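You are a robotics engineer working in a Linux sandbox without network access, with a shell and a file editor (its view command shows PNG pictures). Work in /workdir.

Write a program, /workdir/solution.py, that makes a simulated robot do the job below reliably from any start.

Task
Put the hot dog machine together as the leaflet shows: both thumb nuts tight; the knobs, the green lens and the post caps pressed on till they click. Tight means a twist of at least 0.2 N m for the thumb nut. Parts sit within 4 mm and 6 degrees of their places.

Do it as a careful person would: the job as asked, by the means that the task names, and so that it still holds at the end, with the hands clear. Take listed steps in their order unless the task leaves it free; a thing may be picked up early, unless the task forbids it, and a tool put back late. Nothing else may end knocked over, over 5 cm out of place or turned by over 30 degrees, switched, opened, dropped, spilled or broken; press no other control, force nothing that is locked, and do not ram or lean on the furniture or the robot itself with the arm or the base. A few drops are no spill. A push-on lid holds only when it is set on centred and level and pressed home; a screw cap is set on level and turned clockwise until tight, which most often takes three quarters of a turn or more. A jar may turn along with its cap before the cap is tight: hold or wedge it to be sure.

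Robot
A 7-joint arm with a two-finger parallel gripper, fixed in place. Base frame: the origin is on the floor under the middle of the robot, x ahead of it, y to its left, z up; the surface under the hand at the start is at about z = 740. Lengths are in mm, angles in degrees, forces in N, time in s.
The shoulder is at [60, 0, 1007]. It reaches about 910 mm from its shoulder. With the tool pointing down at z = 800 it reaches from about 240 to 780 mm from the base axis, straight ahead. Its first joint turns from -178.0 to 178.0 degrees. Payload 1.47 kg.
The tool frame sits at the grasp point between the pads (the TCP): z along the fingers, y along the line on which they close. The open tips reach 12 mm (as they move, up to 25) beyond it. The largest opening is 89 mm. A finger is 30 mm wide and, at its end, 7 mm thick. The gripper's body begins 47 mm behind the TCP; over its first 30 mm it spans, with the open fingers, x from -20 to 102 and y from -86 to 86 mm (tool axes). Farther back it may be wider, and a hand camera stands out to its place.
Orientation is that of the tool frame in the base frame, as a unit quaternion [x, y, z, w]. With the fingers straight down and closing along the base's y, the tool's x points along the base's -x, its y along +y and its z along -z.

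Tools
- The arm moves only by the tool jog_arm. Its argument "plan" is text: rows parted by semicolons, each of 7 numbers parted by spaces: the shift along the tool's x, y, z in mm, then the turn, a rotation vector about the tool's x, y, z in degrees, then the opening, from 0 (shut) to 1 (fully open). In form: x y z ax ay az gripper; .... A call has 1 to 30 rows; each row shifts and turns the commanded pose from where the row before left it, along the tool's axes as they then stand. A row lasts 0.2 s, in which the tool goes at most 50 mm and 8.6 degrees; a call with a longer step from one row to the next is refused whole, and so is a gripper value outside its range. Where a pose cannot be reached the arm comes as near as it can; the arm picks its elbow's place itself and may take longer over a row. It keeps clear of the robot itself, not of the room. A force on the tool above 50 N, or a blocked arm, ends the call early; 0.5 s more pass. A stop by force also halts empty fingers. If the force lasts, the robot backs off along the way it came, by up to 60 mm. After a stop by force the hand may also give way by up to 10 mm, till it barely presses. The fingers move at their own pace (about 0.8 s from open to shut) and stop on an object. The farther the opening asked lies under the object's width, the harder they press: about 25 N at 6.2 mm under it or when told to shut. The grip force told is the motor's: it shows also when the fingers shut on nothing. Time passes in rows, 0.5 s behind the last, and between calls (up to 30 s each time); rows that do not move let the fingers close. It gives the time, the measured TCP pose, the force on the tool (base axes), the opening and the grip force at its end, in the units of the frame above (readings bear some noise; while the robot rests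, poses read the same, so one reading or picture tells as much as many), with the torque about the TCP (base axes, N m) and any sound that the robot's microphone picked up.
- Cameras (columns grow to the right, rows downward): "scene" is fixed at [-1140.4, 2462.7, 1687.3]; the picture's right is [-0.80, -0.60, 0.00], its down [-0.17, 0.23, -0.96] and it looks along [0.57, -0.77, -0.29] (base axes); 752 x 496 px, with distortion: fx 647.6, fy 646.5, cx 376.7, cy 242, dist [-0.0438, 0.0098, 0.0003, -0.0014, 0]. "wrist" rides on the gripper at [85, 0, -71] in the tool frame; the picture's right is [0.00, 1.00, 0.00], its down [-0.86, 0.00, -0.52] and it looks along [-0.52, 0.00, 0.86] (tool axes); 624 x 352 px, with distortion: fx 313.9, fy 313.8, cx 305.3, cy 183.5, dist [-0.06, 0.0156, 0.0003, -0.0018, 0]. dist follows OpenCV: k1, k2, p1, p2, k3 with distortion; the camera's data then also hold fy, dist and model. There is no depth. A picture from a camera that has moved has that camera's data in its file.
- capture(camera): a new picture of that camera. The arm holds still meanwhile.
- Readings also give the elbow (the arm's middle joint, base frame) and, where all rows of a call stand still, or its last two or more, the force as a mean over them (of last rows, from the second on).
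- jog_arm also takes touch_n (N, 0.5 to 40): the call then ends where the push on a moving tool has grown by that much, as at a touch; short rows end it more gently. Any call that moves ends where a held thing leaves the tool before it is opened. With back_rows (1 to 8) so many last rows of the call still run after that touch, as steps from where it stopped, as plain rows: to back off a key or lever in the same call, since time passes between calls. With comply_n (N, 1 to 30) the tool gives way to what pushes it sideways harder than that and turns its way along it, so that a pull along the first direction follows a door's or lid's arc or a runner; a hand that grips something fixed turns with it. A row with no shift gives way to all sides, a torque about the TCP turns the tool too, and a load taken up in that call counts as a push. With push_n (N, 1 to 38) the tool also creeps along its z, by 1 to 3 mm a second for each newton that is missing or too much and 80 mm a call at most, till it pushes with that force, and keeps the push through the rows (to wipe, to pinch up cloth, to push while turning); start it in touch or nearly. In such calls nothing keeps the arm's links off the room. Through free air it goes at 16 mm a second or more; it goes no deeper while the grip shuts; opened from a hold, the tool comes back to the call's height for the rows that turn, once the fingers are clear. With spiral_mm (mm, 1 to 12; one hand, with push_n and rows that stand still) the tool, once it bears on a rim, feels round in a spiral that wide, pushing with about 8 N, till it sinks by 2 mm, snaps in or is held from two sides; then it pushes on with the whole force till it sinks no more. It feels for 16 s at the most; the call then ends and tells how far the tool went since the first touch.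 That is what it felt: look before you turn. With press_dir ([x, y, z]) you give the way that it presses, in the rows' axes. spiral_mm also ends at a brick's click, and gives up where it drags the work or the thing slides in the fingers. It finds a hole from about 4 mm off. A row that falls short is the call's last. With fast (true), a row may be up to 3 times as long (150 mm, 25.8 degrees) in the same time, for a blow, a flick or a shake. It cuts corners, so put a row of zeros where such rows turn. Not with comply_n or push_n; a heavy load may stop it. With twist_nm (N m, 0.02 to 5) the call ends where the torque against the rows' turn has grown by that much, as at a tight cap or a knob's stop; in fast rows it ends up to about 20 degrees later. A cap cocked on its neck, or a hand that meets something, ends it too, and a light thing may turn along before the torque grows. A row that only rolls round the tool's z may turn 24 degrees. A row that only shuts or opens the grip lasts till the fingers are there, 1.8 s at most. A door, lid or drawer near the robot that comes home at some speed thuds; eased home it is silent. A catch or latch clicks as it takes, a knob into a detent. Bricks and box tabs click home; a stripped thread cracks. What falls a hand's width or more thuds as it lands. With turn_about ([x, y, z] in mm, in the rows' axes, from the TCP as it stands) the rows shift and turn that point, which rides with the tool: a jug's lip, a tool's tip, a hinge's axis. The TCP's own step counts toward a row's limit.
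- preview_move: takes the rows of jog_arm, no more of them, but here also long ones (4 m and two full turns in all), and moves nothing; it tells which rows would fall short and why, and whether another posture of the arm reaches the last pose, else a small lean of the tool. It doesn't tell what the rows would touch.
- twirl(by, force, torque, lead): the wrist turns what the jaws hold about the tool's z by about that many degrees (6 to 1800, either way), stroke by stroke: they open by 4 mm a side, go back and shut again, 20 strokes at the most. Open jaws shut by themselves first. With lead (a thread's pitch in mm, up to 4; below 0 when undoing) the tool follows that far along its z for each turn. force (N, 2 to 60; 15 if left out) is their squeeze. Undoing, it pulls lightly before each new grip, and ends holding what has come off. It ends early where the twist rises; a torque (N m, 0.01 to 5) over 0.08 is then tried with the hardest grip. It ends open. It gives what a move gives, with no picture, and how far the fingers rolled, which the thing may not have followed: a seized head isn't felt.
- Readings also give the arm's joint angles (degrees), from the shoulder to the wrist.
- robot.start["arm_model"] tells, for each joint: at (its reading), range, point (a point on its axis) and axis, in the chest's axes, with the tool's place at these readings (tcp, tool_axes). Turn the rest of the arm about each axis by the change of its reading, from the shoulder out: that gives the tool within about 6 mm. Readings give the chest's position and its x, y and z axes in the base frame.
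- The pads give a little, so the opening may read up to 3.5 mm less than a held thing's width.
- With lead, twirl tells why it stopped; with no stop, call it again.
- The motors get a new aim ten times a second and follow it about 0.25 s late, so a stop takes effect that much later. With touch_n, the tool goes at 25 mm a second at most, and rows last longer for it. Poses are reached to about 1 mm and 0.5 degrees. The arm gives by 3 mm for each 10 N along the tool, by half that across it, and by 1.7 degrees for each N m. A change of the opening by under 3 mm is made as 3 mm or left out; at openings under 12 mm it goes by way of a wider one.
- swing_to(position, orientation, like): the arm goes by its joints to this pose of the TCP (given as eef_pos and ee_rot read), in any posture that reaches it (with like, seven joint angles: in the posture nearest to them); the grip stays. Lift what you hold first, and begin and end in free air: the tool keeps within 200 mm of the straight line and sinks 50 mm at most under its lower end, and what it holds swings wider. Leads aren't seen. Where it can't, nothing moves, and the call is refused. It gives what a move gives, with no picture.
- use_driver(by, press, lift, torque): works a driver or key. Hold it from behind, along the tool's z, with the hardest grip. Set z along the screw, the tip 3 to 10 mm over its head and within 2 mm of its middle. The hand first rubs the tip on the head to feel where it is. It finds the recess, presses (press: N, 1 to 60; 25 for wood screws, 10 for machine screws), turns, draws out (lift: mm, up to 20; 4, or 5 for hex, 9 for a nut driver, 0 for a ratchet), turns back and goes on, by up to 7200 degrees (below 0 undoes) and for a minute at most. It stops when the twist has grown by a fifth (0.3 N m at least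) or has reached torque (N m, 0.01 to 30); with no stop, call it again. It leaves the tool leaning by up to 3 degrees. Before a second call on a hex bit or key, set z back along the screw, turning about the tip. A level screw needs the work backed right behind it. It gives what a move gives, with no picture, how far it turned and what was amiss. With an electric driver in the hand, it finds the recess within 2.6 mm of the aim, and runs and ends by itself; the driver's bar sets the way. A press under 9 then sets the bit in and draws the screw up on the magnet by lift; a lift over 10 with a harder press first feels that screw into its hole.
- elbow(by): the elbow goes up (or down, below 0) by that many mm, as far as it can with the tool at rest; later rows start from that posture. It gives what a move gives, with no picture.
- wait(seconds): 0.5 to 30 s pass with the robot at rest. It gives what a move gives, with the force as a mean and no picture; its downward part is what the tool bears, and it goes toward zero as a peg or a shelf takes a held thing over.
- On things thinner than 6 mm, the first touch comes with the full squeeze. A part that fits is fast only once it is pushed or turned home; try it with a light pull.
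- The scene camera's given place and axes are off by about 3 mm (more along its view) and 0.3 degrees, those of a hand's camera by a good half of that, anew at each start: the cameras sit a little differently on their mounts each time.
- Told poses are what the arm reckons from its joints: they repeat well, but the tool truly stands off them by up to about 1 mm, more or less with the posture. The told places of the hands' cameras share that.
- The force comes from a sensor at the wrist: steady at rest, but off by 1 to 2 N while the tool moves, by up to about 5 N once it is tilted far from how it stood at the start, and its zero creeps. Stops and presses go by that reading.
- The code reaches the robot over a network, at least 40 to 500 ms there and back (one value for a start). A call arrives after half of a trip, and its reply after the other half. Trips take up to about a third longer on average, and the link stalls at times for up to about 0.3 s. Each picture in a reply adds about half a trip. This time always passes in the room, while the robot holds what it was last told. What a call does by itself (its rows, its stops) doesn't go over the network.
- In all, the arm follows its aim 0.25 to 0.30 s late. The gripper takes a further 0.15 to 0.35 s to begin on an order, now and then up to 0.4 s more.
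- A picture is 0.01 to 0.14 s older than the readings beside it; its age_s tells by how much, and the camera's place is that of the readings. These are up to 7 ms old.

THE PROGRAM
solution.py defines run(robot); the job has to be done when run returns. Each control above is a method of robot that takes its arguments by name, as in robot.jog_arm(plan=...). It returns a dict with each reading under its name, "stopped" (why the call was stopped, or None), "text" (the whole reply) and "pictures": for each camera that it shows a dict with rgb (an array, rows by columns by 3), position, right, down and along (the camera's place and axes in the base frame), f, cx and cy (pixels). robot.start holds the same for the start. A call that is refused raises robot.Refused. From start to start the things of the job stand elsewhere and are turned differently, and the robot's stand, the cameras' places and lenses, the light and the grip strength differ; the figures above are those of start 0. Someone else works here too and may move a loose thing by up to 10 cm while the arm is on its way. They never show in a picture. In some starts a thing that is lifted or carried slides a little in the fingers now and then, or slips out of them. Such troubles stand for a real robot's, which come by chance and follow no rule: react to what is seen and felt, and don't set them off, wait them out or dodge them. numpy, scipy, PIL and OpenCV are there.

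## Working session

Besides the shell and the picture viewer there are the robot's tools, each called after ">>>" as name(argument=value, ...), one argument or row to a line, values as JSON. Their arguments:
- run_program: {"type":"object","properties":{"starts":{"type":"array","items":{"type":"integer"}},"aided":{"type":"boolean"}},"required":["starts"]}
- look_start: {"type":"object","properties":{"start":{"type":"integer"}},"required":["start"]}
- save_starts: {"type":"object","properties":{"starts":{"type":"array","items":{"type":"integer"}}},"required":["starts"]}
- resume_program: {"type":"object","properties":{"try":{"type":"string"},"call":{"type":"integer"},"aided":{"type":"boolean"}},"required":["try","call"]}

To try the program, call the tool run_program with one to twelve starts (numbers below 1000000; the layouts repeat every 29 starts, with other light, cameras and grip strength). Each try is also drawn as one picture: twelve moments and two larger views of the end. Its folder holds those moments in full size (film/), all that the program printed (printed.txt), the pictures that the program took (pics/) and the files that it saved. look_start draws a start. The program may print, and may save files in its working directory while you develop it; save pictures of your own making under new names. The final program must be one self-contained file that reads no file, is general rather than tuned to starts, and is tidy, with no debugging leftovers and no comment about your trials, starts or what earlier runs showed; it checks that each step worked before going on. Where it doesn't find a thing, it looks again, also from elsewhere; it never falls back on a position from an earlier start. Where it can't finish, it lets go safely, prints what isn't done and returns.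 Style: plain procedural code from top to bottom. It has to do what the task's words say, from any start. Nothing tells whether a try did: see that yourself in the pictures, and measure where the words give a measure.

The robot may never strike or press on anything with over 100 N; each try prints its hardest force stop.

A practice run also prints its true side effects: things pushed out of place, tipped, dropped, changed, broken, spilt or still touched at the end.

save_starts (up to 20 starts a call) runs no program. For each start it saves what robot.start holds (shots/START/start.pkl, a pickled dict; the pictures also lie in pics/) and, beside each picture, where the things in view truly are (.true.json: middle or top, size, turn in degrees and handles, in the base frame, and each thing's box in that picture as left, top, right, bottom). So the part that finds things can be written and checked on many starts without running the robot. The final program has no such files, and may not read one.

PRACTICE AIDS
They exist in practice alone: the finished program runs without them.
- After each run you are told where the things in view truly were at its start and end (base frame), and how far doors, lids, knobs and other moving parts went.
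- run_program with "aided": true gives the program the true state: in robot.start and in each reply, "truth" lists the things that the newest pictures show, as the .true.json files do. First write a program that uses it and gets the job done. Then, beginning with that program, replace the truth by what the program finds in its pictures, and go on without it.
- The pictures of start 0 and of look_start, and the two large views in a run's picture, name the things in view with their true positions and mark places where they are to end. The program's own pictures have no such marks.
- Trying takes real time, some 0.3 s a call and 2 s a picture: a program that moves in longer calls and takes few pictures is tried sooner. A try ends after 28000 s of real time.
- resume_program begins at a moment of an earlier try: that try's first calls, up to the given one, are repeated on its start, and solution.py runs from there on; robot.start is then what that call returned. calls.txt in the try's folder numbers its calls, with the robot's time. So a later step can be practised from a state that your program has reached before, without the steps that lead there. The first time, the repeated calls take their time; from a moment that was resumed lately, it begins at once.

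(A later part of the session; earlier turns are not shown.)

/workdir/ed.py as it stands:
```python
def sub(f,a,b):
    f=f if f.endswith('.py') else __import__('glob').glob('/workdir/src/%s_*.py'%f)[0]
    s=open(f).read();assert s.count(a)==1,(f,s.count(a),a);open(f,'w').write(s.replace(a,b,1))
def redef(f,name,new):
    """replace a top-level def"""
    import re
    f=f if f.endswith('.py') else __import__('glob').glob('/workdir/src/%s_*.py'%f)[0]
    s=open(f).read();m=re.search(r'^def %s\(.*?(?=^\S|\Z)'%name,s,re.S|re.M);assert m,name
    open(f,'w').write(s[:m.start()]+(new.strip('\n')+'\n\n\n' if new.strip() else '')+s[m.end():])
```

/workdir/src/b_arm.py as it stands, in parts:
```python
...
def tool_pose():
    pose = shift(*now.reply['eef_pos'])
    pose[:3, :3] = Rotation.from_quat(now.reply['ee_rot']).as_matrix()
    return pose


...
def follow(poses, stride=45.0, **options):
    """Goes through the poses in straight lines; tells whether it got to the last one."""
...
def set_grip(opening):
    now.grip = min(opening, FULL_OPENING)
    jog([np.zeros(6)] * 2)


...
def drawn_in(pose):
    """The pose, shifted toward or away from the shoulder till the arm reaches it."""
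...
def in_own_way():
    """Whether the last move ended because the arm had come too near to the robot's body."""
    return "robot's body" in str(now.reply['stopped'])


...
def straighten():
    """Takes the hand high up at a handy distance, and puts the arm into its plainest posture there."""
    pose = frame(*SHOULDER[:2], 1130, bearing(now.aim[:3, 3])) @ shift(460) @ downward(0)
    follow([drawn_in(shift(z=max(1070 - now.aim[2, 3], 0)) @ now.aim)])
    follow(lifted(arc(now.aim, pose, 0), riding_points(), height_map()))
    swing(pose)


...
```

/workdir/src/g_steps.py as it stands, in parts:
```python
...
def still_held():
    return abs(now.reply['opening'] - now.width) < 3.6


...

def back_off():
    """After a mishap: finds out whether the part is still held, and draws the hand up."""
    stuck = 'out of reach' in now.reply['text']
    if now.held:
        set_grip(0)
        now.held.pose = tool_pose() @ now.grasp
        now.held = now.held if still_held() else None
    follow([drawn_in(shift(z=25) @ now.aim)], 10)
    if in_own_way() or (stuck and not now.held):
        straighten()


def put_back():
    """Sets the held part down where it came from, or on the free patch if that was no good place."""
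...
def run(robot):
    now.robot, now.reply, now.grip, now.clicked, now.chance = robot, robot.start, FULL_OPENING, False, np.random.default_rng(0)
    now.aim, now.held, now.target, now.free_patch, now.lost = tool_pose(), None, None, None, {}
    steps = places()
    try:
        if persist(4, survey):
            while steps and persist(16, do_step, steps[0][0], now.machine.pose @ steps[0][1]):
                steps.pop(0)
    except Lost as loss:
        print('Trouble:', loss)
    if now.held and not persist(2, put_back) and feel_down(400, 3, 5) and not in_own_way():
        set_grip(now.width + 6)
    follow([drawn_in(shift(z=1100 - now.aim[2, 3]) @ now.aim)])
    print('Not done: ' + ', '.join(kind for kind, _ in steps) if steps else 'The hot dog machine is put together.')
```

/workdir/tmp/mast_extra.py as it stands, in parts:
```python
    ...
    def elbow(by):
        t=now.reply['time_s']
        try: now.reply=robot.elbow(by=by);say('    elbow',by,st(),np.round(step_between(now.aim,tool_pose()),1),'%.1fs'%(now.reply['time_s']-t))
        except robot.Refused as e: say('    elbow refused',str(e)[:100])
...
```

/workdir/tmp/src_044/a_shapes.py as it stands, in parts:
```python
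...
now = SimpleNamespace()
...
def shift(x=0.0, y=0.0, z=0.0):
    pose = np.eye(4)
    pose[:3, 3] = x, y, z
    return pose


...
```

```bash
cd /workdir; cat > tmp/p1.py <<'E'
from ed import *
redef('g','back_off','''def back_off():
    """After a mishap: frees the arm, finds out whether the part is still held, and draws the hand up."""
    stuck, cramped = 'out of reach' in now.reply['text'], in_own_way()
    if cramped:
        now.reply = now.robot.elbow(by=-80)
    if now.held:
        set_grip(0)
        now.held.pose = tool_pose() @ now.grasp
        now.held = now.held if still_held() else None
    follow([drawn_in(shift(z=25) @ now.aim)], 10)
    if cramped or (stuck and not now.held):
        straighten()
''')
sub('g','''    except Lost as loss:
        print('Trouble:', loss)
''','''    except (Lost, robot.Refused) as trouble:
        print('Trouble:', trouble)
''')
E
PYTHONPATH=. python3 tmp/p1.py; cat src/a_shapes.py src/c_fit.py
```

```text
"""Puts the hot dog machine together in the order of its leaflet, by the wrist camera and by touch.

Lengths are in mm, angles in degrees, and a pose is a 4 x 4 matrix in the base frame.
"""
from functools import lru_cache
from itertools import islice, product, takewhile
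from types import SimpleNamespace

import cv2
import numpy as np
from scipy.spatial.transform import Rotation

TABLE = 740.0
SHOULDER = np.array([60.0, 0.0, 1007.0])
FULL_OPENING = 89.0

now = SimpleNamespace()


# ---------------------------------------------------------------- poses

def shift(x=0.0, y=0.0, z=0.0):
    pose = np.eye(4)
    pose[:3, 3] = x, y, z
    return pose


def turn(x=0.0, y=0.0, z=0.0):
    pose = np.eye(4)
    pose[:3, :3] = cv2.Rodrigues(np.radians([x, y, z]))[0]
    return pose


def frame(x=0.0, y=0.0, z=0.0, yaw=0.0):
    return shift(x, y, z) @ turn(z=yaw)


def step_pose(step):
    return shift(*step[:3]) @ turn(*step[3:])


def step_between(start, end):
    """Shift and rotation vector that lead from one pose to another, in the first one's axes."""
    change = np.linalg.inv(start) @ end
    return np.r_[change[:3, 3], Rotation.from_matrix(change[:3, :3]).as_rotvec(degrees=True)]


def moved(pose, points):
    return points @ pose[:3, :3].T + pose[:3, 3]


def yaw_of(pose):
    return np.degrees(np.arctan2(pose[1, 0], pose[0, 0]))


def lean_of(pose):
    return np.degrees(np.arccos(np.clip(-pose[2, 2], -1, 1)))


def tilt_of(pose):
    return 180 - lean_of(pose)


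def wrapped(angle):
    return (angle + 180) % 360 - 180


def bearing(point):
    """Direction of a point as seen from the shoulder."""
    return np.degrees(np.arctan2(point[1] - SHOULDER[1], point[0] - SHOULDER[0]))


def apart(a, b):
    return np.linalg.norm(a[:2, 3] - b[:2, 3])


def downward(side, pitch=0.0, roll=0.0):
    """Fingers down with the camera toward side; pitch swings the fingers toward the camera's side."""
    return turn(z=side) @ turn(x=180) @ turn(y=pitch) @ turn(x=roll)


CAMERA = shift(85.1, 0, -70.8) @ turn(-24.38, -24.39, 87.57)


# ---------------------------------------------------------------- shapes
# A shape is a list of solids (axis, low corner, high corner): boxes have no axis, cylinders have one.

def box(x0, x1, y0, y1, z0, z1):
    corners = np.array([[x0, y0, z0], [x1, y1, z1]], float)
    return None, corners.min(0), corners.max(0)


def peg(radius, z0, z1, x=0.0, y=0.0):
    return (2,) + box(x - radius, x + radius, y - radius, y + radius, z0, z1)[1:]


def rod(radius, x0, x1, y=0.0, z=0.0):
    return (0,) + box(x0, x1, y - radius, y + radius, z - radius, z + radius)[1:]


def walls(outer, inner, z0, z1):
    """Four walls between two rectangles, each given as x0, x1, y0, y1."""
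    return [box(outer[0], inner[0], outer[2], outer[3], z0, z1), box(inner[1], outer[1], outer[2], outer[3], z0, z1),
            box(inner[0], inner[1], outer[2], inner[2], z0, z1), box(inner[0], inner[1], inner[3], outer[3], z0, z1)]


def square(x, y, half):
    return x - half, x + half, y - half, y + half


def machine_shape():
    """The origin lies on the table under the middle of the well, and the front panel toward -y."""
    shape = [box(-165, 165, -160, -95, 4, 54.2), box(-125, 125, -95, 95, 4, 50), peg(4, 54.2, 62.6, 0, -138)]
    for s in (-1, 1):
        shape += walls((*sorted((s * 125, s * 165)), -95, 95), (*sorted((s * 128.8, s * 141.8)), -88.8, 88.8), 4, 85.2)
        shape += walls(square(s * 148, -113, 12), square(s * 148, -113, 8.5), 54.2, 75.3)
        shape += [box(-125, 125, s * 85.3, s * 95, 50, 75), peg(3, 85.2, 120.6, s * 150.6),
                  peg(7.8, 54.2, 57, s * 60, -138), peg(2.9, 57, 68.5, s * 60, -138)]
    return shape


SHAPES = {
    'machine': machine_shape(),
    'tray': walls((-121, 121, -81, 81), (-119.5, 119.5, -79.5, 79.5), 0, 18) + [box(-119.5, 119.5, -79.5, 79.5, 0, 2), box(-40, 40, -6, 6, 2, 26)],
    'strip': [box(-88, 88, -6, 6, 0, 16)] + [box(max(x - 12.2, -88), min(x + 12.2, 88), -6, 6, 16, 28) for x in range(-90, 91, 36)],
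    'roller': [rod(12, -107.5, 107.5), rod(4.5, -141, 141), rod(8, -128, -125), rod(8, 125, 128)],
    'cover': [box(-95, 95, -14, 8.5, 0, 23), box(-95, 95, 8.5, 28, 20, 23), peg(3.8, 0, 0), peg(3.8, 23, 23)],
    'nut': [peg(12.7, 4, 14.4), peg(8, 0, 4), peg(4, 0, 0), peg(4, 14.4, 14.4)],
    'lens': [peg(8, 0, 9), peg(4.5, 0, 0), peg(7, 5, 12.8)],
    'knob': [peg(16.8, 0, 13.3), peg(3.3, 0, 0), peg(15.5, 5, 18.7), peg(11.2, 5, 20)],
    'post': [box(-8, 8, -8, 8, 0, 20), peg(9, 20, 150)],
    'pane': [box(-148, 148, -2, 2, 0, 112)],
    'cap': [peg(12.5, 0, 13.2), peg(9.4, 0, 0), peg(9, 5, 16.2)],
    'holder': [box(-205, 205, -18, 18, 0, 8), box(-75, 75, -24, 24, 0, 8)] + [box(*square(s * 187, 0, 14), 8, 28) for s in (-1, 1)],
    'rack': [box(s * 66, s * 78, -119, 119, 0, 23) for s in (-1, 1)] + [box(-66, 66, s * 64, s * 76, 0, 6) for s in (-1, 1)],
    'leaflet': [box(-215, 215, 0.56 * z, 200, z, z + 30) for z in range(0, 300, 30)],
    'sheet': [box(-215, 215, 0, 0, 0, 340)],
    'stand': [peg(80, 0, 400)],
}
# The room that things take up; the pane is thin and may lean.
BULK = SHAPES | {'pane': [box(-148, 148, -7, 7, 0, 112)]}
ROUND = ('nut', 'lens', 'knob', 'cap')


def tip_depth(opening):
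    """How far the finger tips reach beyond the TCP."""
    return np.interp(opening, [0, 13, 27, 40, 53, 70, 89], [24.5, 25, 25, 24.4, 22.4, 18.5, 12])


def finger_shape(opening):
    tip, pad, shape = tip_depth(opening), opening / 2, []
    for s in (-1, 1):
        shape += [box(-15, 15, s * pad, s * (pad + 7), tip - 38, tip), box(-11, 11, s * pad, s * (pad + 12.5), tip - 38, tip - 12),
                  box(-16, 16, s * (pad + 4), s * (pad + 24), -47, tip - 36), box(-16, 16, s * (pad + 20), s * (pad + 35), -55, tip - 51),
                  box(-16, 16, s * (pad + 20), s * (pad + 41), -55, tip - 62)]
    return shape


def hand_shape(opening):
    """The fingers, the body with its plug, the camera on its bracket, and the wrist."""
    half = max(56, opening / 2 + 42)
    return finger_shape(opening) + [box(-21, 21, -half, half, -76, -47), box(-38, 38, -half, half, -130, -76), box(-60, -38, -20, 20, -115, -76),
                                    box(66, 104, -22, 22, -98, -58), box(38, 104, -22, 22, -130, -98), box(-65, 65, -65, 65, -260, -130)]


def distance_to(shape, points):
    """How far each point is from the shape; below zero inside it."""
    nearest = np.full(len(points), np.inf)
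    for axis, low, high in shape:
        half, offset = (high - low) / 2, np.abs(points - (low + high) / 2).T
        if axis is None:
            over = offset - half[:, None]
        else:
            over = np.array([offset[axis] - half[axis], np.hypot(offset[axis - 1], offset[axis - 2]) - half[axis - 1]])
        nearest = np.minimum(nearest, np.sqrt((np.maximum(over, 0) ** 2).sum(0)) + np.minimum(over.max(0), 0))
    return nearest


def hidden(shape, points, eye, swell=-0.15):
    """Which points lie behind the shape as seen from the eye."""
    found = np.zeros(len(points), bool)
    for axis, low, high in shape:
        half = (high - low) / 2 + swell
        if half.min() <= 0:
            continue
        start, way = (points - (low + high) / 2) / half, (eye - points) / half + 1e-9
        ends = np.array([(-1 - start) / way, (1 - start) / way])
        enter, leave = ends.min(0).max(1), ends.max(0).min(1)
        if axis is not None:
            start, way = np.delete(start, axis, 1), np.delete(way, axis, 1)
            a, b, c = (way ** 2).sum(1), (start * way).sum(1), (start ** 2).sum(1) - 1
            root = np.sqrt(np.maximum(b * b - a * c, 0))
            enter, leave = np.maximum(enter, (-b - root) / a), np.minimum(leave, (-b + root) / a)
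        found |= np.minimum(leave, 1) > np.maximum(enter, 0)
    return found


def edge_points(shape, eye):
    """Points on the edges and outlines that the eye sees, with the edge's direction at each."""
    units, rows = np.eye(3), []
    for axis, low, high in shape:
        middle, half = (low + high) / 2, (high - low) / 2
        for a in range(3) if axis is None else [axis]:
            u, v, w = units[a], units[(a + 1) % 3], units[(a + 2) % 3]
            count = int(half[a] / 1.25)
            row = middle + np.outer((np.arange(count) + 0.5) / max(count, 1) * 2 - 1, u * half)
            if axis is None:
                rows += [(row + (s * v + t * w) * half, u, s * v, t * w) for s, t in product((-1, 1), repeat=2) if count > 1]
                continue
            radius = half @ v
            angle = np.linspace(0, 2 * np.pi, max(12, int(radius * 4)), endpoint=False)
            out = np.outer(np.cos(angle), v) + np.outer(np.sin(angle), w)
            rows += [(middle + s * u * half + radius * out, np.cross(u, out), s * u, 0 * u) for s in ((-1, 1) if half[a] else (1,))]
            sight = complex((eye - middle) @ v, (eye - middle) @ w)
            for s in (-1, 1) if abs(sight) > 1.1 * radius else ():
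                graze = np.angle(sight) + s * np.arccos(radius / abs(sight))
                rows.append((row + radius * (np.cos(graze) * v + np.sin(graze) * w), u, 0 * u, 0 * u))
    points, along, one, other = (np.vstack([np.broadcast_to(edge[i], edge[0].shape) for edge in rows]) for i in range(4))
    keep = ~hidden(shape, points, eye)
    for probe in (one - other, other - one, one + other):
        keep &= (distance_to(shape, points + 0.3 * probe) > 0) | ~other.any(1)
    return points[keep], along[keep]


def skin_points(shape, spacing):
    """Points all over the surfaces of a shape."""
    clouds = []
    for axis, low, high in shape:
        unit = np.stack(np.meshgrid(*[np.linspace(-1, 1, int(size / spacing) + 2) for size in high - low]), -1).reshape(-1, 3)
        unit = unit[np.abs(unit).max(1) == 1]
        if axis is not None:
            across = np.arange(3) != axis
            unit[:, across] /= np.maximum(np.linalg.norm(unit[:, across], axis=1, keepdims=True), 1)
        clouds.append((low + high) / 2 + unit * (high - low) / 2)
    return np.vstack(clouds)


@lru_cache(None)
def skin_of(kind):
    return skin_points(SHAPES[kind], 6)


@lru_cache(None)
def bounds(kind):
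    return skin_of(kind).min(0), skin_of(kind).max(0)


def middle_of(kind, pose):
    return moved(pose, np.mean(bounds(kind), 0))


def resting(kind, pose, height=TABLE):
    """The pose, raised or lowered till the thing's lowest point is at the height."""
    return shift(z=height - moved(pose, skin_of(kind))[:, 2].min()) @ pose


# ---------------------------------------------------------------- pictures

# The share of edges that can show at all, as some are black on black.
VISIBLE_EDGES = {'tray': 0.65, 'knob': 0.85}


def take_view():
    return make_view(now.robot.capture(camera='wrist')['pictures']['wrist'], now.reply['eef_pos'], now.reply['opening'])


def make_view(picture, position, opening):
    """The camera's axes are told more finely than the tool's, but its place is better reckoned from the tool's."""
    tool = shift(*position)
    tool[:3, :3] = Rotation.from_matrix(np.array([picture['right'], picture['down'], picture['along']]).T @ CAMERA[:3, :3].T).as_matrix()
    image = cv2.GaussianBlur(np.asarray(picture['rgb'], np.float32), (0, 0), 0.6)
    return SimpleNamespace(image=image, camera=tool @ CAMERA, tool=tool, opening=opening, focal=np.array([picture['f'], picture['fy']]),
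                           centre=np.array([picture['cx'], picture['cy']]), bend=picture['dist'])


def eye_of(view):
    return (view.camera @ now.mount)[:3, 3]


def project(view, points, mount=None):
    """Where points show in the picture; those behind the camera or far aside land outside it."""
    local = moved(np.linalg.inv(view.camera @ (now.mount if mount is None else mount)), points)
    depth = np.maximum(local[..., 2], 1e-3)
    x, y = np.clip(local[..., 0] / depth, -1.6, 1.6), np.clip(local[..., 1] / depth, -1.2, 1.2)
    k1, k2, p1, p2 = view.bend[:4]
    r2 = x * x + y * y
    scale = 1 + k1 * r2 + k2 * r2 * r2
    bent = np.stack([x * scale + 2 * p1 * x * y + p2 * (r2 + 2 * x * x), y * scale + 2 * p2 * x * y + p1 * (r2 + 2 * y * y)], -1)
    return bent * view.focal + view.centre


def sample(image, pixels, smooth=cv2.INTER_LINEAR):
    return cv2.remap(image, pixels.astype(np.float32), None, smooth, borderMode=cv2.BORDER_REPLICATE)


def in_sight(view, points, thing=None):
    """Which points are in the picture and hidden neither by the fingers nor by another thing."""
    pixels, eye = project(view, points), eye_of(view)
    seen = (pixels > 3).all(1) & (pixels < np.array(view.image.shape[1::-1]) - 4).all(1)
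    screens = [(finger_shape(view.opening), view.tool, 1.5)]
    screens += [(SHAPES[other.kind], other.pose, -0.15) for other in now.things if other is not thing and other.kind not in ('stand', 'pane', 'rack')]
    for shape, pose, swell in screens:
        back = np.linalg.inv(pose)
        seen[seen] = ~hidden(shape, moved(back, points[seen]), moved(back, eye), swell)
    return seen


def match_edges(view, points, along, window):
    """The nearest clear edge in the picture across each point: its pixel, its normal and how clear it is."""
    pixels = project(view, points)
    tangent = project(view, points + 0.5 * along) - pixels
    normal = tangent[:, ::-1] * [-1, 1] / (np.linalg.norm(tangent, axis=1, keepdims=True) + 1e-9)
    offsets = np.arange(-window - 1, window + 1.01, 0.25)
    profile = sample(view.image, pixels[:, None] + offsets[:, None] * normal[:, None], cv2.INTER_CUBIC)
    slope, offsets = profile[:, 4:] - profile[:, :-4], offsets[2:-2]
    total, count = slope.copy(), np.ones(len(points))
    for k in (-2, -1, 1, 2):
        same = (np.linalg.norm(np.roll(points, k, 0) - points, axis=1) < 3.3 * abs(k)) & ((np.roll(along, k, 0) * along).sum(1) > 0.8)
        total += np.roll(slope, k, 0) * same[:, None, None]
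        count += same
    strength = np.linalg.norm(total, axis=2) / count[:, None]
    left, middle, right = strength[:, :-2], strength[:, 1:-1], strength[:, 2:]
    peaks = np.where((middle >= left) & (middle > right), middle, 0)
    best = np.arange(len(points)), (np.sqrt(peaks) * np.exp(-(offsets[1:-1] / window) ** 2)).argmax(1)
    fine = np.clip(0.5 * (left - right)[best] / ((left - 2 * middle + right)[best] - 1e-9), -0.5, 0.5)
    return pixels + normal * (offsets[1:-1][best[1]] + 0.25 * fine)[:, None], normal, np.clip(peaks[best] / 20, 0, 1)


def fit(views, thing, spread, windows=(7, 5, 3, 2, 1.5), start=None, pivot=None, near=None, mount_spread=np.zeros(6)):
    """The pose at which the thing's edges lie on those in the pictures, and the share of them that do.

    spread tells how far it may be shifted and turned in its own axes or those of the pivot, and mount_spread
    the same for the camera on its mount. With near, only the edges round that point count.
    """
    start = thing.pose if start is None else start
    pivot = start if pivot is None else pivot
    spread, riding = np.r_[spread, mount_spread], np.linalg.inv(pivot) @ start
    free, change, mount = np.flatnonzero(spread), np.zeros(12), now.mount
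    for window in windows:
        pose, pairs = pivot @ step_pose(change[:6]) @ riding, []
        for view in views:
            points, along = edge_points(SHAPES[thing.kind], moved(np.linalg.inv(pose), eye_of(view)))
            seen = in_sight(view, moved(pose, points), thing)
            if seen.sum() > 5:
                pixels, normal, weight = match_edges(view, moved(pose, points[seen]), along[seen] @ pose[:3, :3].T, window)
                focus = np.ones(seen.sum()) if near is None else np.exp(-(np.linalg.norm(moved(pose, points[seen]) - near, axis=1) / 130) ** 2)
                pairs.append((view, points[seen], pixels, normal, weight, focus))
        if not pairs:
            return start, 0.0

        def misses(values):
            tried, tried_mount = pivot @ step_pose(values[:6]) @ riding, mount @ step_pose(values[6:])
            return np.concatenate([((project(view, moved(tried, points), tried_mount) - pixels) * normal).sum(1)
                                   for view, points, pixels, normal, _, _ in pairs])

        weight, focus = (np.concatenate([pair[i] for pair in pairs]) for i in (4, 5))
        for _ in range(3):
            miss = misses(change)
            slopes = np.array([(misses(change + 1e-3 * np.eye(12)[i]) - miss) / 1e-3 for i in free])
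            trust = weight * focus / (1 + (4 * miss / window) ** 2)
            change[free] -= np.linalg.solve(slopes * trust @ slopes.T + np.diag(spread[free] ** -2.0),
                                            slopes @ (trust * miss) + change[free] / spread[free] ** 2)
        now.mount = mount @ step_pose(change[6:])
    on_edge = (np.abs(misses(change)) < 0.8) & (weight > 0.25)
    return pivot @ step_pose(change[:6]) @ riding, (on_edge * focus).sum() / max(focus.sum(), 15) / VISIBLE_EDGES.get(thing.kind, 1)
```

```bash
cd /workdir; cat src/d_find.py; ./build.sh final; python3 - <<'E'
import ast,re
s=open('solution.py').read();t=ast.parse(s)
names=[n.name for n in t.body if isinstance(n,(ast.FunctionDef,ast.ClassDef))]+[x.id for n in t.body if isinstance(n,ast.Assign) for tg in n.targets for x in ast.walk(tg) if isinstance(x,ast.Name)]+[a.asname or a.name for n in t.body if isinstance(n,(ast.Import,ast.ImportFrom)) for a in n.names]
print('unused',[n for n in names if len(re.findall(r'\b%s\b'%n,s))<2])
print('max line',max(map(len,s.splitlines())))
E
python3 -m pyflakes solution.py 2>&1 | head
```

```text
# ---------------------------------------------------------------- finding things

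def patch(x0, x1, y0, y1):
    return np.stack(np.meshgrid(np.arange(x0, x1 + 0.1, 2), np.arange(y0, y1 + 0.1, 2)), -1).reshape(-1, 2)


def fourfold(points):
    return np.vstack([points * signs for signs in product((-1, 1), repeat=2)])


def ring(inner, outer):
    points = patch(-outer, outer, -outer, outer)
    return points[np.abs(np.hypot(*points.T) - (inner + outer) / 2) <= (outer - inner) / 2]


def bar(colour, height, length, width):
    """The look of a long thing: its colour on it, also at its ends, and not beside it on either side."""
    x, y = length / 2, width / 2
    return [(colour, height, fourfold(patch(0, x - 3, 0, y - 3))), (colour, height, fourfold(patch(x - 40, x - 3, 0, y - 3))),
            ('not ' + colour, height, patch(-x, x, y + 6, y + 10)), ('not ' + colour, height, patch(-x, x, -y - 10, -y - 6))]


# How each kind looks from above: the turns to try, and colours that are there (or not) at a height and at points of it.
LOOKS = {
    'machine': (360, [('red', 85, fourfold(patch(146, 162, 0, 86))), ('red', 54, patch(-120, 120, -154, -110)),
                      ('not red', 54, fourfold(patch(0, 90, 0, 50))), ('not red', 54, patch(-160, 160, -190, -176))]),
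    'leaflet': (360, [('steel', 8, patch(-200, 200, 6, 14)), ('table', 0, patch(-200, 200, -20, -8)),
                      ('red', 24, patch(120, 190, 8, 14)), ('table', 0, patch(222, 236, 0, 30))]),
    'holder': (180, bar('wood', 8, 410, 36) + [('not wood', 8, fourfold(patch(212, 240, 0, 14)))]),
    'rack': (180, [('wood', 16, patch(-76, -68, -118, 118)), ('wood', 16, patch(68, 76, -118, 118)),
                   ('not wood', 16, fourfold(patch(88, 100, 0, 118)))]),
    'tray': (180, bar('dark', 12, 242, 162) + [('steel', 26, patch(-30, 30, -2, 2))]),
    'cover': (180, bar('dark', 20, 190, 42)[:2] + [('not dark', 20, fourfold(patch(0, 94, 26, 30))), ('not dark', 20, fourfold(patch(102, 108, 0, 14)))]),
    'roller': (180, bar('steel', 12, 215, 24) + [('not steel', 12, fourfold(patch(114, 140, 10, 14)))]),
    'strip': (180, bar('white', 28, 176, 12) + [('not white', 28, fourfold(patch(96, 116, 0, 4)))]),
    'knob': (1, [('dark', 16, ring(12, 16)), ('steel', 20, ring(0, 6)), ('not dark', 8, ring(26, 30))]),
    'nut': (1, [('brass', 12, ring(6, 10)), ('not brass', 8, ring(20, 24))]),
    'cap': (1, [('red', 12, ring(0, 10)), ('not red', 8, ring(20, 24)), ('not red', 8, ring(26, 40))]),
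    'lens': (1, [('green', 12, ring(0, 6)), ('not green', 8, ring(16, 20))]),
}
# How a part may rest in the outline that was found for it.
RESTS = {'cover': [shift(y=-7), turn(z=180) @ shift(y=-7)], 'roller': [shift(x, 0, 12) for x in (0, -7, 7)]}
STANDING_SPREAD = {'post': [3, 3, 0, 1, 1, 0], 'pane': [2, 1, 0, 3, 0, 0.7]}
HOLDER_SLOTS = {'post': [frame(-187, 0, 8), frame(187, 0, 8, 180)], 'pane': [frame(z=8)]}
# The heights at which a post may come to stand: table, holder, rack, panel and cover.
FOOTINGS = (0, 8, 23, 55, 108)
ALIKE = [('tray', 'cover', 'knob'), ('strip', 'roller', 'post', 'pane'), ('machine', 'cap')]
MOUNT_SPREAD = [2, 2, 3, 0.2, 0.2, 0.2]


def outlines(view, shape, pose):
    """For each solid of a shape, how high it reaches and its outline in the picture."""
    clouds = [moved(pose, skin_points([solid], 12)) for solid in shape]
    return [(cloud[:, 2].max(), cv2.convexHull(project(view, cloud).astype(np.int32))) for cloud in clouds]


def known_in(view, sought):
    """For each pixel, how high the known thing reaches that it shows, and whether that has the colour of the kind that is sought."""
    alike = next((kinds for kinds in ALIKE if sought in kinds), (sought,)) + ('leaflet',)
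    solids = [(top, outline, thing.kind) for thing in now.things[1:] for top, outline in outlines(view, SHAPES[thing.kind], thing.pose)]
    solids += [(2000, outline, 'finger') for _, outline in outlines(view, finger_shape(view.opening), view.tool)]
    tops, same = np.zeros((2,) + view.image.shape[:2], np.float32)
    for top, outline, kind in sorted(solids, key=lambda solid: solid[0]):
        cv2.fillConvexPoly(tops, outline, top)
        if kind in alike or kind != 'pane':
            cv2.fillConvexPoly(same, outline, kind in alike)
    return np.where(cv2.dilate(tops, np.ones((7, 7))) == 2000, 2000, tops), cv2.dilate(same, np.ones((7, 7)))


def colours_of(view):
    """For each colour, how much each pixel has it, judged against the table's own colour."""
    red, green, blue = np.log((view.image + 4) / (now.table_colour + 4)).transpose(2, 0, 1).astype(np.float32)
    light, warm, cool = (red + green + blue) / 3, red - green, blue - green

    def ramp(values, none, full):
        return np.clip((values - none) / (full - none), 0, 1)

    grey = ramp(cool, 0.04, 0.1) * ramp(warm, 0.2, 0.1)
    return {'red': ramp(warm, 0.2, 0.4) * ramp(cool, -0.3, -0.15), 'green': ramp(warm, -0.2, -0.4),
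            'brass': ramp(cool, -0.4, -0.6) * ramp(warm, 0.5, 0.35), 'wood': ramp(warm, 0.07, 0.14) * ramp(warm, 0.45, 0.3) * ramp(cool, -0.04, -0.12),
            'dark': ramp(light + 0.3 * (1 - grey), -0.15, -0.45) * ramp(warm, 0.3, 0.15), 'steel': grey * ramp(light, -0.75, -0.45),
            'pale': grey * ramp(light, -0.3, 0.2), 'white': grey * ramp(light, 0.2, 0.45), 'table': ramp(np.hypot(warm, cool), 0.13, 0.08)}


def clues(view, sought):
    """The picture's colours, with that of a sought part dimmed where a known thing explains it, and the known things' heights."""
    colours, (tops, same) = colours_of(view), known_in(view, sought)
    if sought in ROUGH_LOOKS:
        colours[colour_of(sought)] *= 1 - 0.8 * same
    return colours, tops


def chart(views, middle, half, cell, sought=None):
    """A square of the table round the middle, on which the pictures' colours are laid out at any height."""
    steps = np.arange(-half, half + 1, cell)
    grid = np.stack(np.meshgrid(middle[0] + steps, middle[1] + steps, [TABLE]), -1)[:, :, 0]
    return SimpleNamespace(views=views, grid=grid, cell=cell, clues=[clues(view, sought) for view in views], layers={})


def layer(area, colour, height):
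    """How much each cell has a colour in the mean of the pictures that show it; for its lack, one picture is proof enough."""
    if (colour, height) not in area.layers:
        name, shares, seen = colour.split()[-1], [], []
        for view, (colours, tops) in zip(area.views, area.clues):
            pixels = project(view, area.grid + [0, 0, height]).astype(np.float32)
            shares.append(sample(colours[name], pixels))
            seen.append(cv2.remap(tops, pixels, None, cv2.INTER_NEAREST, borderValue=2000) < TABLE + height + 12)
        shares, seen = np.array(shares), np.array(seen)
        area.layers[name, height] = (shares * seen).sum(0) / np.maximum(seen.sum(0), 1, dtype=np.float32)
        area.layers['not ' + name, height] = np.where(seen.any(0), ((1 - shares) * seen).max(0), np.float32(0.7))
    return area.layers[colour, height]


def candidates(area, look, heights=(0,), possible=1.0):
    """The poses at which the colours match a look, each with its score, from the best one down."""
    turns, terms = look
    reach = max(np.abs(points).max() for _, _, points in terms)
    best, best_yaw, best_height = np.zeros((3,) + area.grid.shape[:2])
    possible = possible * (np.abs(np.linalg.norm(area.grid[..., :2] - SHOULDER[:2], axis=2) - 560) < 400)
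    for yaw in np.arange(0, turns, np.degrees(1.5 * area.cell / reach)):
        scores = [possible] * len(heights)
        for colour, height, points in terms:
            cells = np.round(points @ turn(z=yaw)[:2, :2].T / area.cell).astype(int)
            low = np.minimum(cells.min(0), 0)
            kernel = np.zeros(np.maximum(cells.max(0), 0)[::-1] - low[::-1] + 1, np.float32)
            np.add.at(kernel, tuple((cells - low).T[::-1]), 1 / len(cells))
            scores = [score * cv2.filter2D(layer(area, colour, height + raised), -1, kernel, anchor=(-low).tolist(), borderType=cv2.BORDER_CONSTANT)
                      for score, raised in zip(scores, heights)]
        for score, raised in zip(scores, heights):
            best_yaw[score > best], best_height[score > best] = yaw, raised
            best = np.maximum(best, score)
    while best.max() > 0.03:
        at = np.unravel_index(best.argmax(), best.shape)
        pose = frame(*area.grid[at] + [0, 0, best_height[at]], best_yaw[at])
        yield best[at], pose
        best[(np.abs(moved(np.linalg.inv(pose), area.grid)[..., :2]) < np.abs(terms[0][2]).max(0) + [14, 7]).all(2)] = 0


def new_thing(kind, pose, square=True):
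    """A thing is square when it rests upright and level on the table or in its holder."""
    return SimpleNamespace(kind=kind, pose=pose, square=square, examined=False, done=False)


def flat_spread(kind, far=4.0):
    """How far a thing that rests on something level may be off."""
    return [far, far, 0, 0, 0, 0 if kind in ROUND else far / 2]


def overlaps(thing, depth=0.0):
    core = [(axis, np.minimum(low + 5, (low + high) / 2), np.maximum(high - 5, (low + high) / 2)) for axis, low, high in SHAPES[thing.kind]]
    nested = {'holder': ('post', 'pane'), 'cap': ('post',)}.get(thing.kind, ())
    return clearance(thing.pose, skin_points(core, 8), ('rack', 'holder', *nested)) < -depth


def find(area, kind, wanted, heights=(0,)):
    """Adds up to so many new upright things of the kind to the known ones, by their colours and then by their edges."""
    options, found, rests = [], [], RESTS.get(kind, [np.eye(4)])
    on_table = cv2.blur(layer(area, 'table', 0), (200 // area.cell,) * 2) > 0.08
    for height in heights:
        free = (pose for pose in candidates(area, LOOKS[kind], [height], on_table) if not overlaps(new_thing(kind, pose[1] @ rests[0])))
        for (score, pose), rest in product(islice(free, wanted + 4), rests):
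            thing = new_thing(kind, pose @ rest)
            if score > 0.06:
                thing.pose, quality = fit(area.views, thing, flat_spread(kind))
                options.append((score * quality ** 3, quality, thing))
    for merit, quality, thing in sorted(options, key=lambda option: -option[0]):
        if len(found) < wanted and quality > 0.3 and merit > 0.015 and not overlaps(thing):
            found.append(thing)
            now.things.append(thing)
    return found


# ---------------------------------------------------------------- parts that may lie in any way

def blob(colour, inner, outer):
    """The look of a small thing: its colour on it, and not on any side of it."""
    around = ring(outer + 9, outer + 13)
    return 1, [(colour, 0, ring(inner, outer))] + [('not ' + colour, 0, around[around @ way > 0.7 * outer + 7]) for way in fourfold(np.array([[0.7, 0.7]]))]


def streak(colour, length, width):
    return 180, bar(colour, 0, length, width) + [('not ' + colour, 0, fourfold(patch(length / 2 + 8, length / 2 + 14, 0, width / 2)))]


def leaning_post(slope):
    """The look of a post that rises at a slope."""
    spots = [(round(along * np.sin(np.radians(slope)), -1), along * np.cos(np.radians(slope))) for along in (0, -58, 58)]
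    return 360, ([('steel', rise, ring(0, 5) + [run, 0]) for rise, run in spots]
                 + [('not steel', rise, ring(0, 3) + [run, side]) for (rise, run), side in product(spots[1:], (-20, 20))])


# How each kind looks round its middle, however it lies.
ROUGH_LOOKS = {
    'tray': (180, [('dark', 0, fourfold(patch(0, 118, 10, 78))), ('steel', 13, patch(-34, 34, -2, 2)), ('not steel', 13, fourfold(patch(0, 60, 14, 30)))]),
    'strip': streak('pale', 176, 16),
    'roller': (180, bar('steel', 0, 215, 24) + [('not steel', 0, fourfold(patch(114, 140, 10, 14)))]),
    'cover': streak('dark', 190, 38),
    'nut': blob('brass', 0, 8),
    'lens': blob('green', 0, 4),
    'knob': blob('dark', 11, 15),
    'post': streak('steel', 150, 18),
    'cap': blob('red', 0, 8),
}
# The turns about its middle that take an upright part to the ways in which it can lie.
ON_SIDE = [turn(z=yaw) @ turn(y=90) for yaw in range(0, 360, 45)]
LIES = {kind: [turn(), turn(x=180)] + ON_SIDE for kind in ROUND} | {
    'tray': [turn()],
    'strip': [shift(x) @ turn(x=roll) for x in (0, -11, 11) for roll in (0, 90, -90)],
    'roller': [shift(x) for x in (0, -6, 6)],
    'cover': [side @ turn(x=roll) for side in (turn(), turn(z=180)) for roll in (0, -45, 90, 180)],
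    'post': [shift(x) @ side for x in (0, -8, 8) for side in ON_SIDE[::4]],
}


def colour_of(kind):
    return ROUGH_LOOKS[kind][1][0][0]


def coloured(views, part):
    """How much of what the pictures would show of the part has its colour."""
    shares = []
    for view in views:
        points = skin_of(part.kind)
        points = moved(part.pose, points[~hidden(SHAPES[part.kind], points, moved(np.linalg.inv(part.pose), eye_of(view)))])
        pixels = project(view, points + 0.15 * (middle_of(part.kind, part.pose) - points) * (part.kind in ROUND))[in_sight(view, points, part)]
        shares += list(sample(clues(view, part.kind)[0][colour_of(part.kind)], pixels[None])[0]) if len(pixels) else []
    return np.mean(shares) if shares else 0.0


def settle(views, kind, middle, windows=(9, 6, 4, 3, 2, 1.5)):
    """The way of lying round a middle that best fits the pictures: how well it does, and the part."""
    options, centre = [], shift(*-np.mean(bounds(kind), 0))
    yaw, slope = (15, 15) if kind in ROUND else (3, 5)
    for lie in LIES[kind]:
        pose = middle @ lie @ centre
        levels = [resting(kind, pose, height) for height in (TABLE, TABLE + 12)[:1 + (kind == 'roller')]]
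        for level in levels:
            if abs(level[2, 3] - pose[2, 3]) < 25:
                part = new_thing(kind, level, square=tilt_of(level) < 1)
                part.pose, quality = fit(views, part, [5, 5, 0, 0, 0, yaw], windows, pivot=shift(*middle_of(kind, level)))
                options.append((quality + 0.05, part))
        for tip in (0,) if middle[2, 3] < TABLE + 25 else (0, -2 * slope, 2 * slope):
            part = new_thing(kind, middle @ turn(y=tip) @ lie @ centre, square=False)
            part.pose, quality = fit(views, part, [5, 5, 6, 15 * (kind != 'roller'), slope, yaw], windows, pivot=middle)
            if all(np.abs(moved(part.pose - level, skin_of(kind))[:, 2]).max() > 4.5 for level in levels):
                options.append((quality, part))
    for quality, part in sorted(options, key=lambda option: -option[0]):
        if not overlaps(part, 4) and moved(part.pose, skin_of(kind))[:, 2].min() > TABLE - 4:
            return quality * min(coloured(views, part) / 0.3, 1), part
    return 0.0, None


def upright_posts(area):
    """Where a post may stand upright; it mirrors what is round it, and only its top shows as steel."""
    for footing in FOOTINGS:
        tops = takewhile(lambda option: option[0] > 0.5, candidates(area, blob('steel', 0, 6), [footing + 150]))
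        feet = (shift(z=-150) @ top for _, top in tops if within_table(top[:3, 3]) > -25)
        borne = (foot for foot in feet if not footing or clearance(foot, np.zeros((1, 3))) < 5)
        yield from islice((foot for foot in borne if not overlaps(new_thing('post', foot))), 4)


def sift(area, kind, spot):
    """Yields the likeliest places of a part that is not among the known ones; the nearer the spot, the likelier."""
    forward, doubtful = turn(z=now.ahead)[:2, 0], []
    likely = area.grid[..., :2] @ forward > (now.outline @ forward).min() - 25
    if spot is not None:
        likely = likely / (1 + ((area.grid[..., :2] - spot[:2]) ** 2).sum(2) / 350 ** 2)
    searches = [(0, [12]), (0, range(20, 150, 10))]
    if kind == 'post':
        searches += [(30, range(40, 150, 10)), (50, range(60, 150, 10))]
    for slope, heights in searches:
        found = candidates(area, leaning_post(slope) if slope else ROUGH_LOOKS[kind], heights, likely)
        free = (option for option in found if clearance(option[1], np.eye(3)[[2]] * 3, ('rack', 'holder')) > -4.5)
        for score, middle in islice(free, 2 if slope else 4):
            quality, part = settle(area.views, kind, middle @ turn(y=-slope), (7, 4, 2.5, 1.5))
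            if quality > 0.33:
                middle = frame(*middle_of(kind, part.pose), yaw_of(middle)) @ turn(y=-slope)
                if quality > 0.65:
                    yield middle
                else:
                    doubtful.append((score ** 0.5 * quality ** 2, middle))
    yield from (middle for _, middle in sorted(doubtful, key=lambda option: -option[0]))


1676 solution.py
unused []
max line 158
python3.13: No module named pyflakes
```

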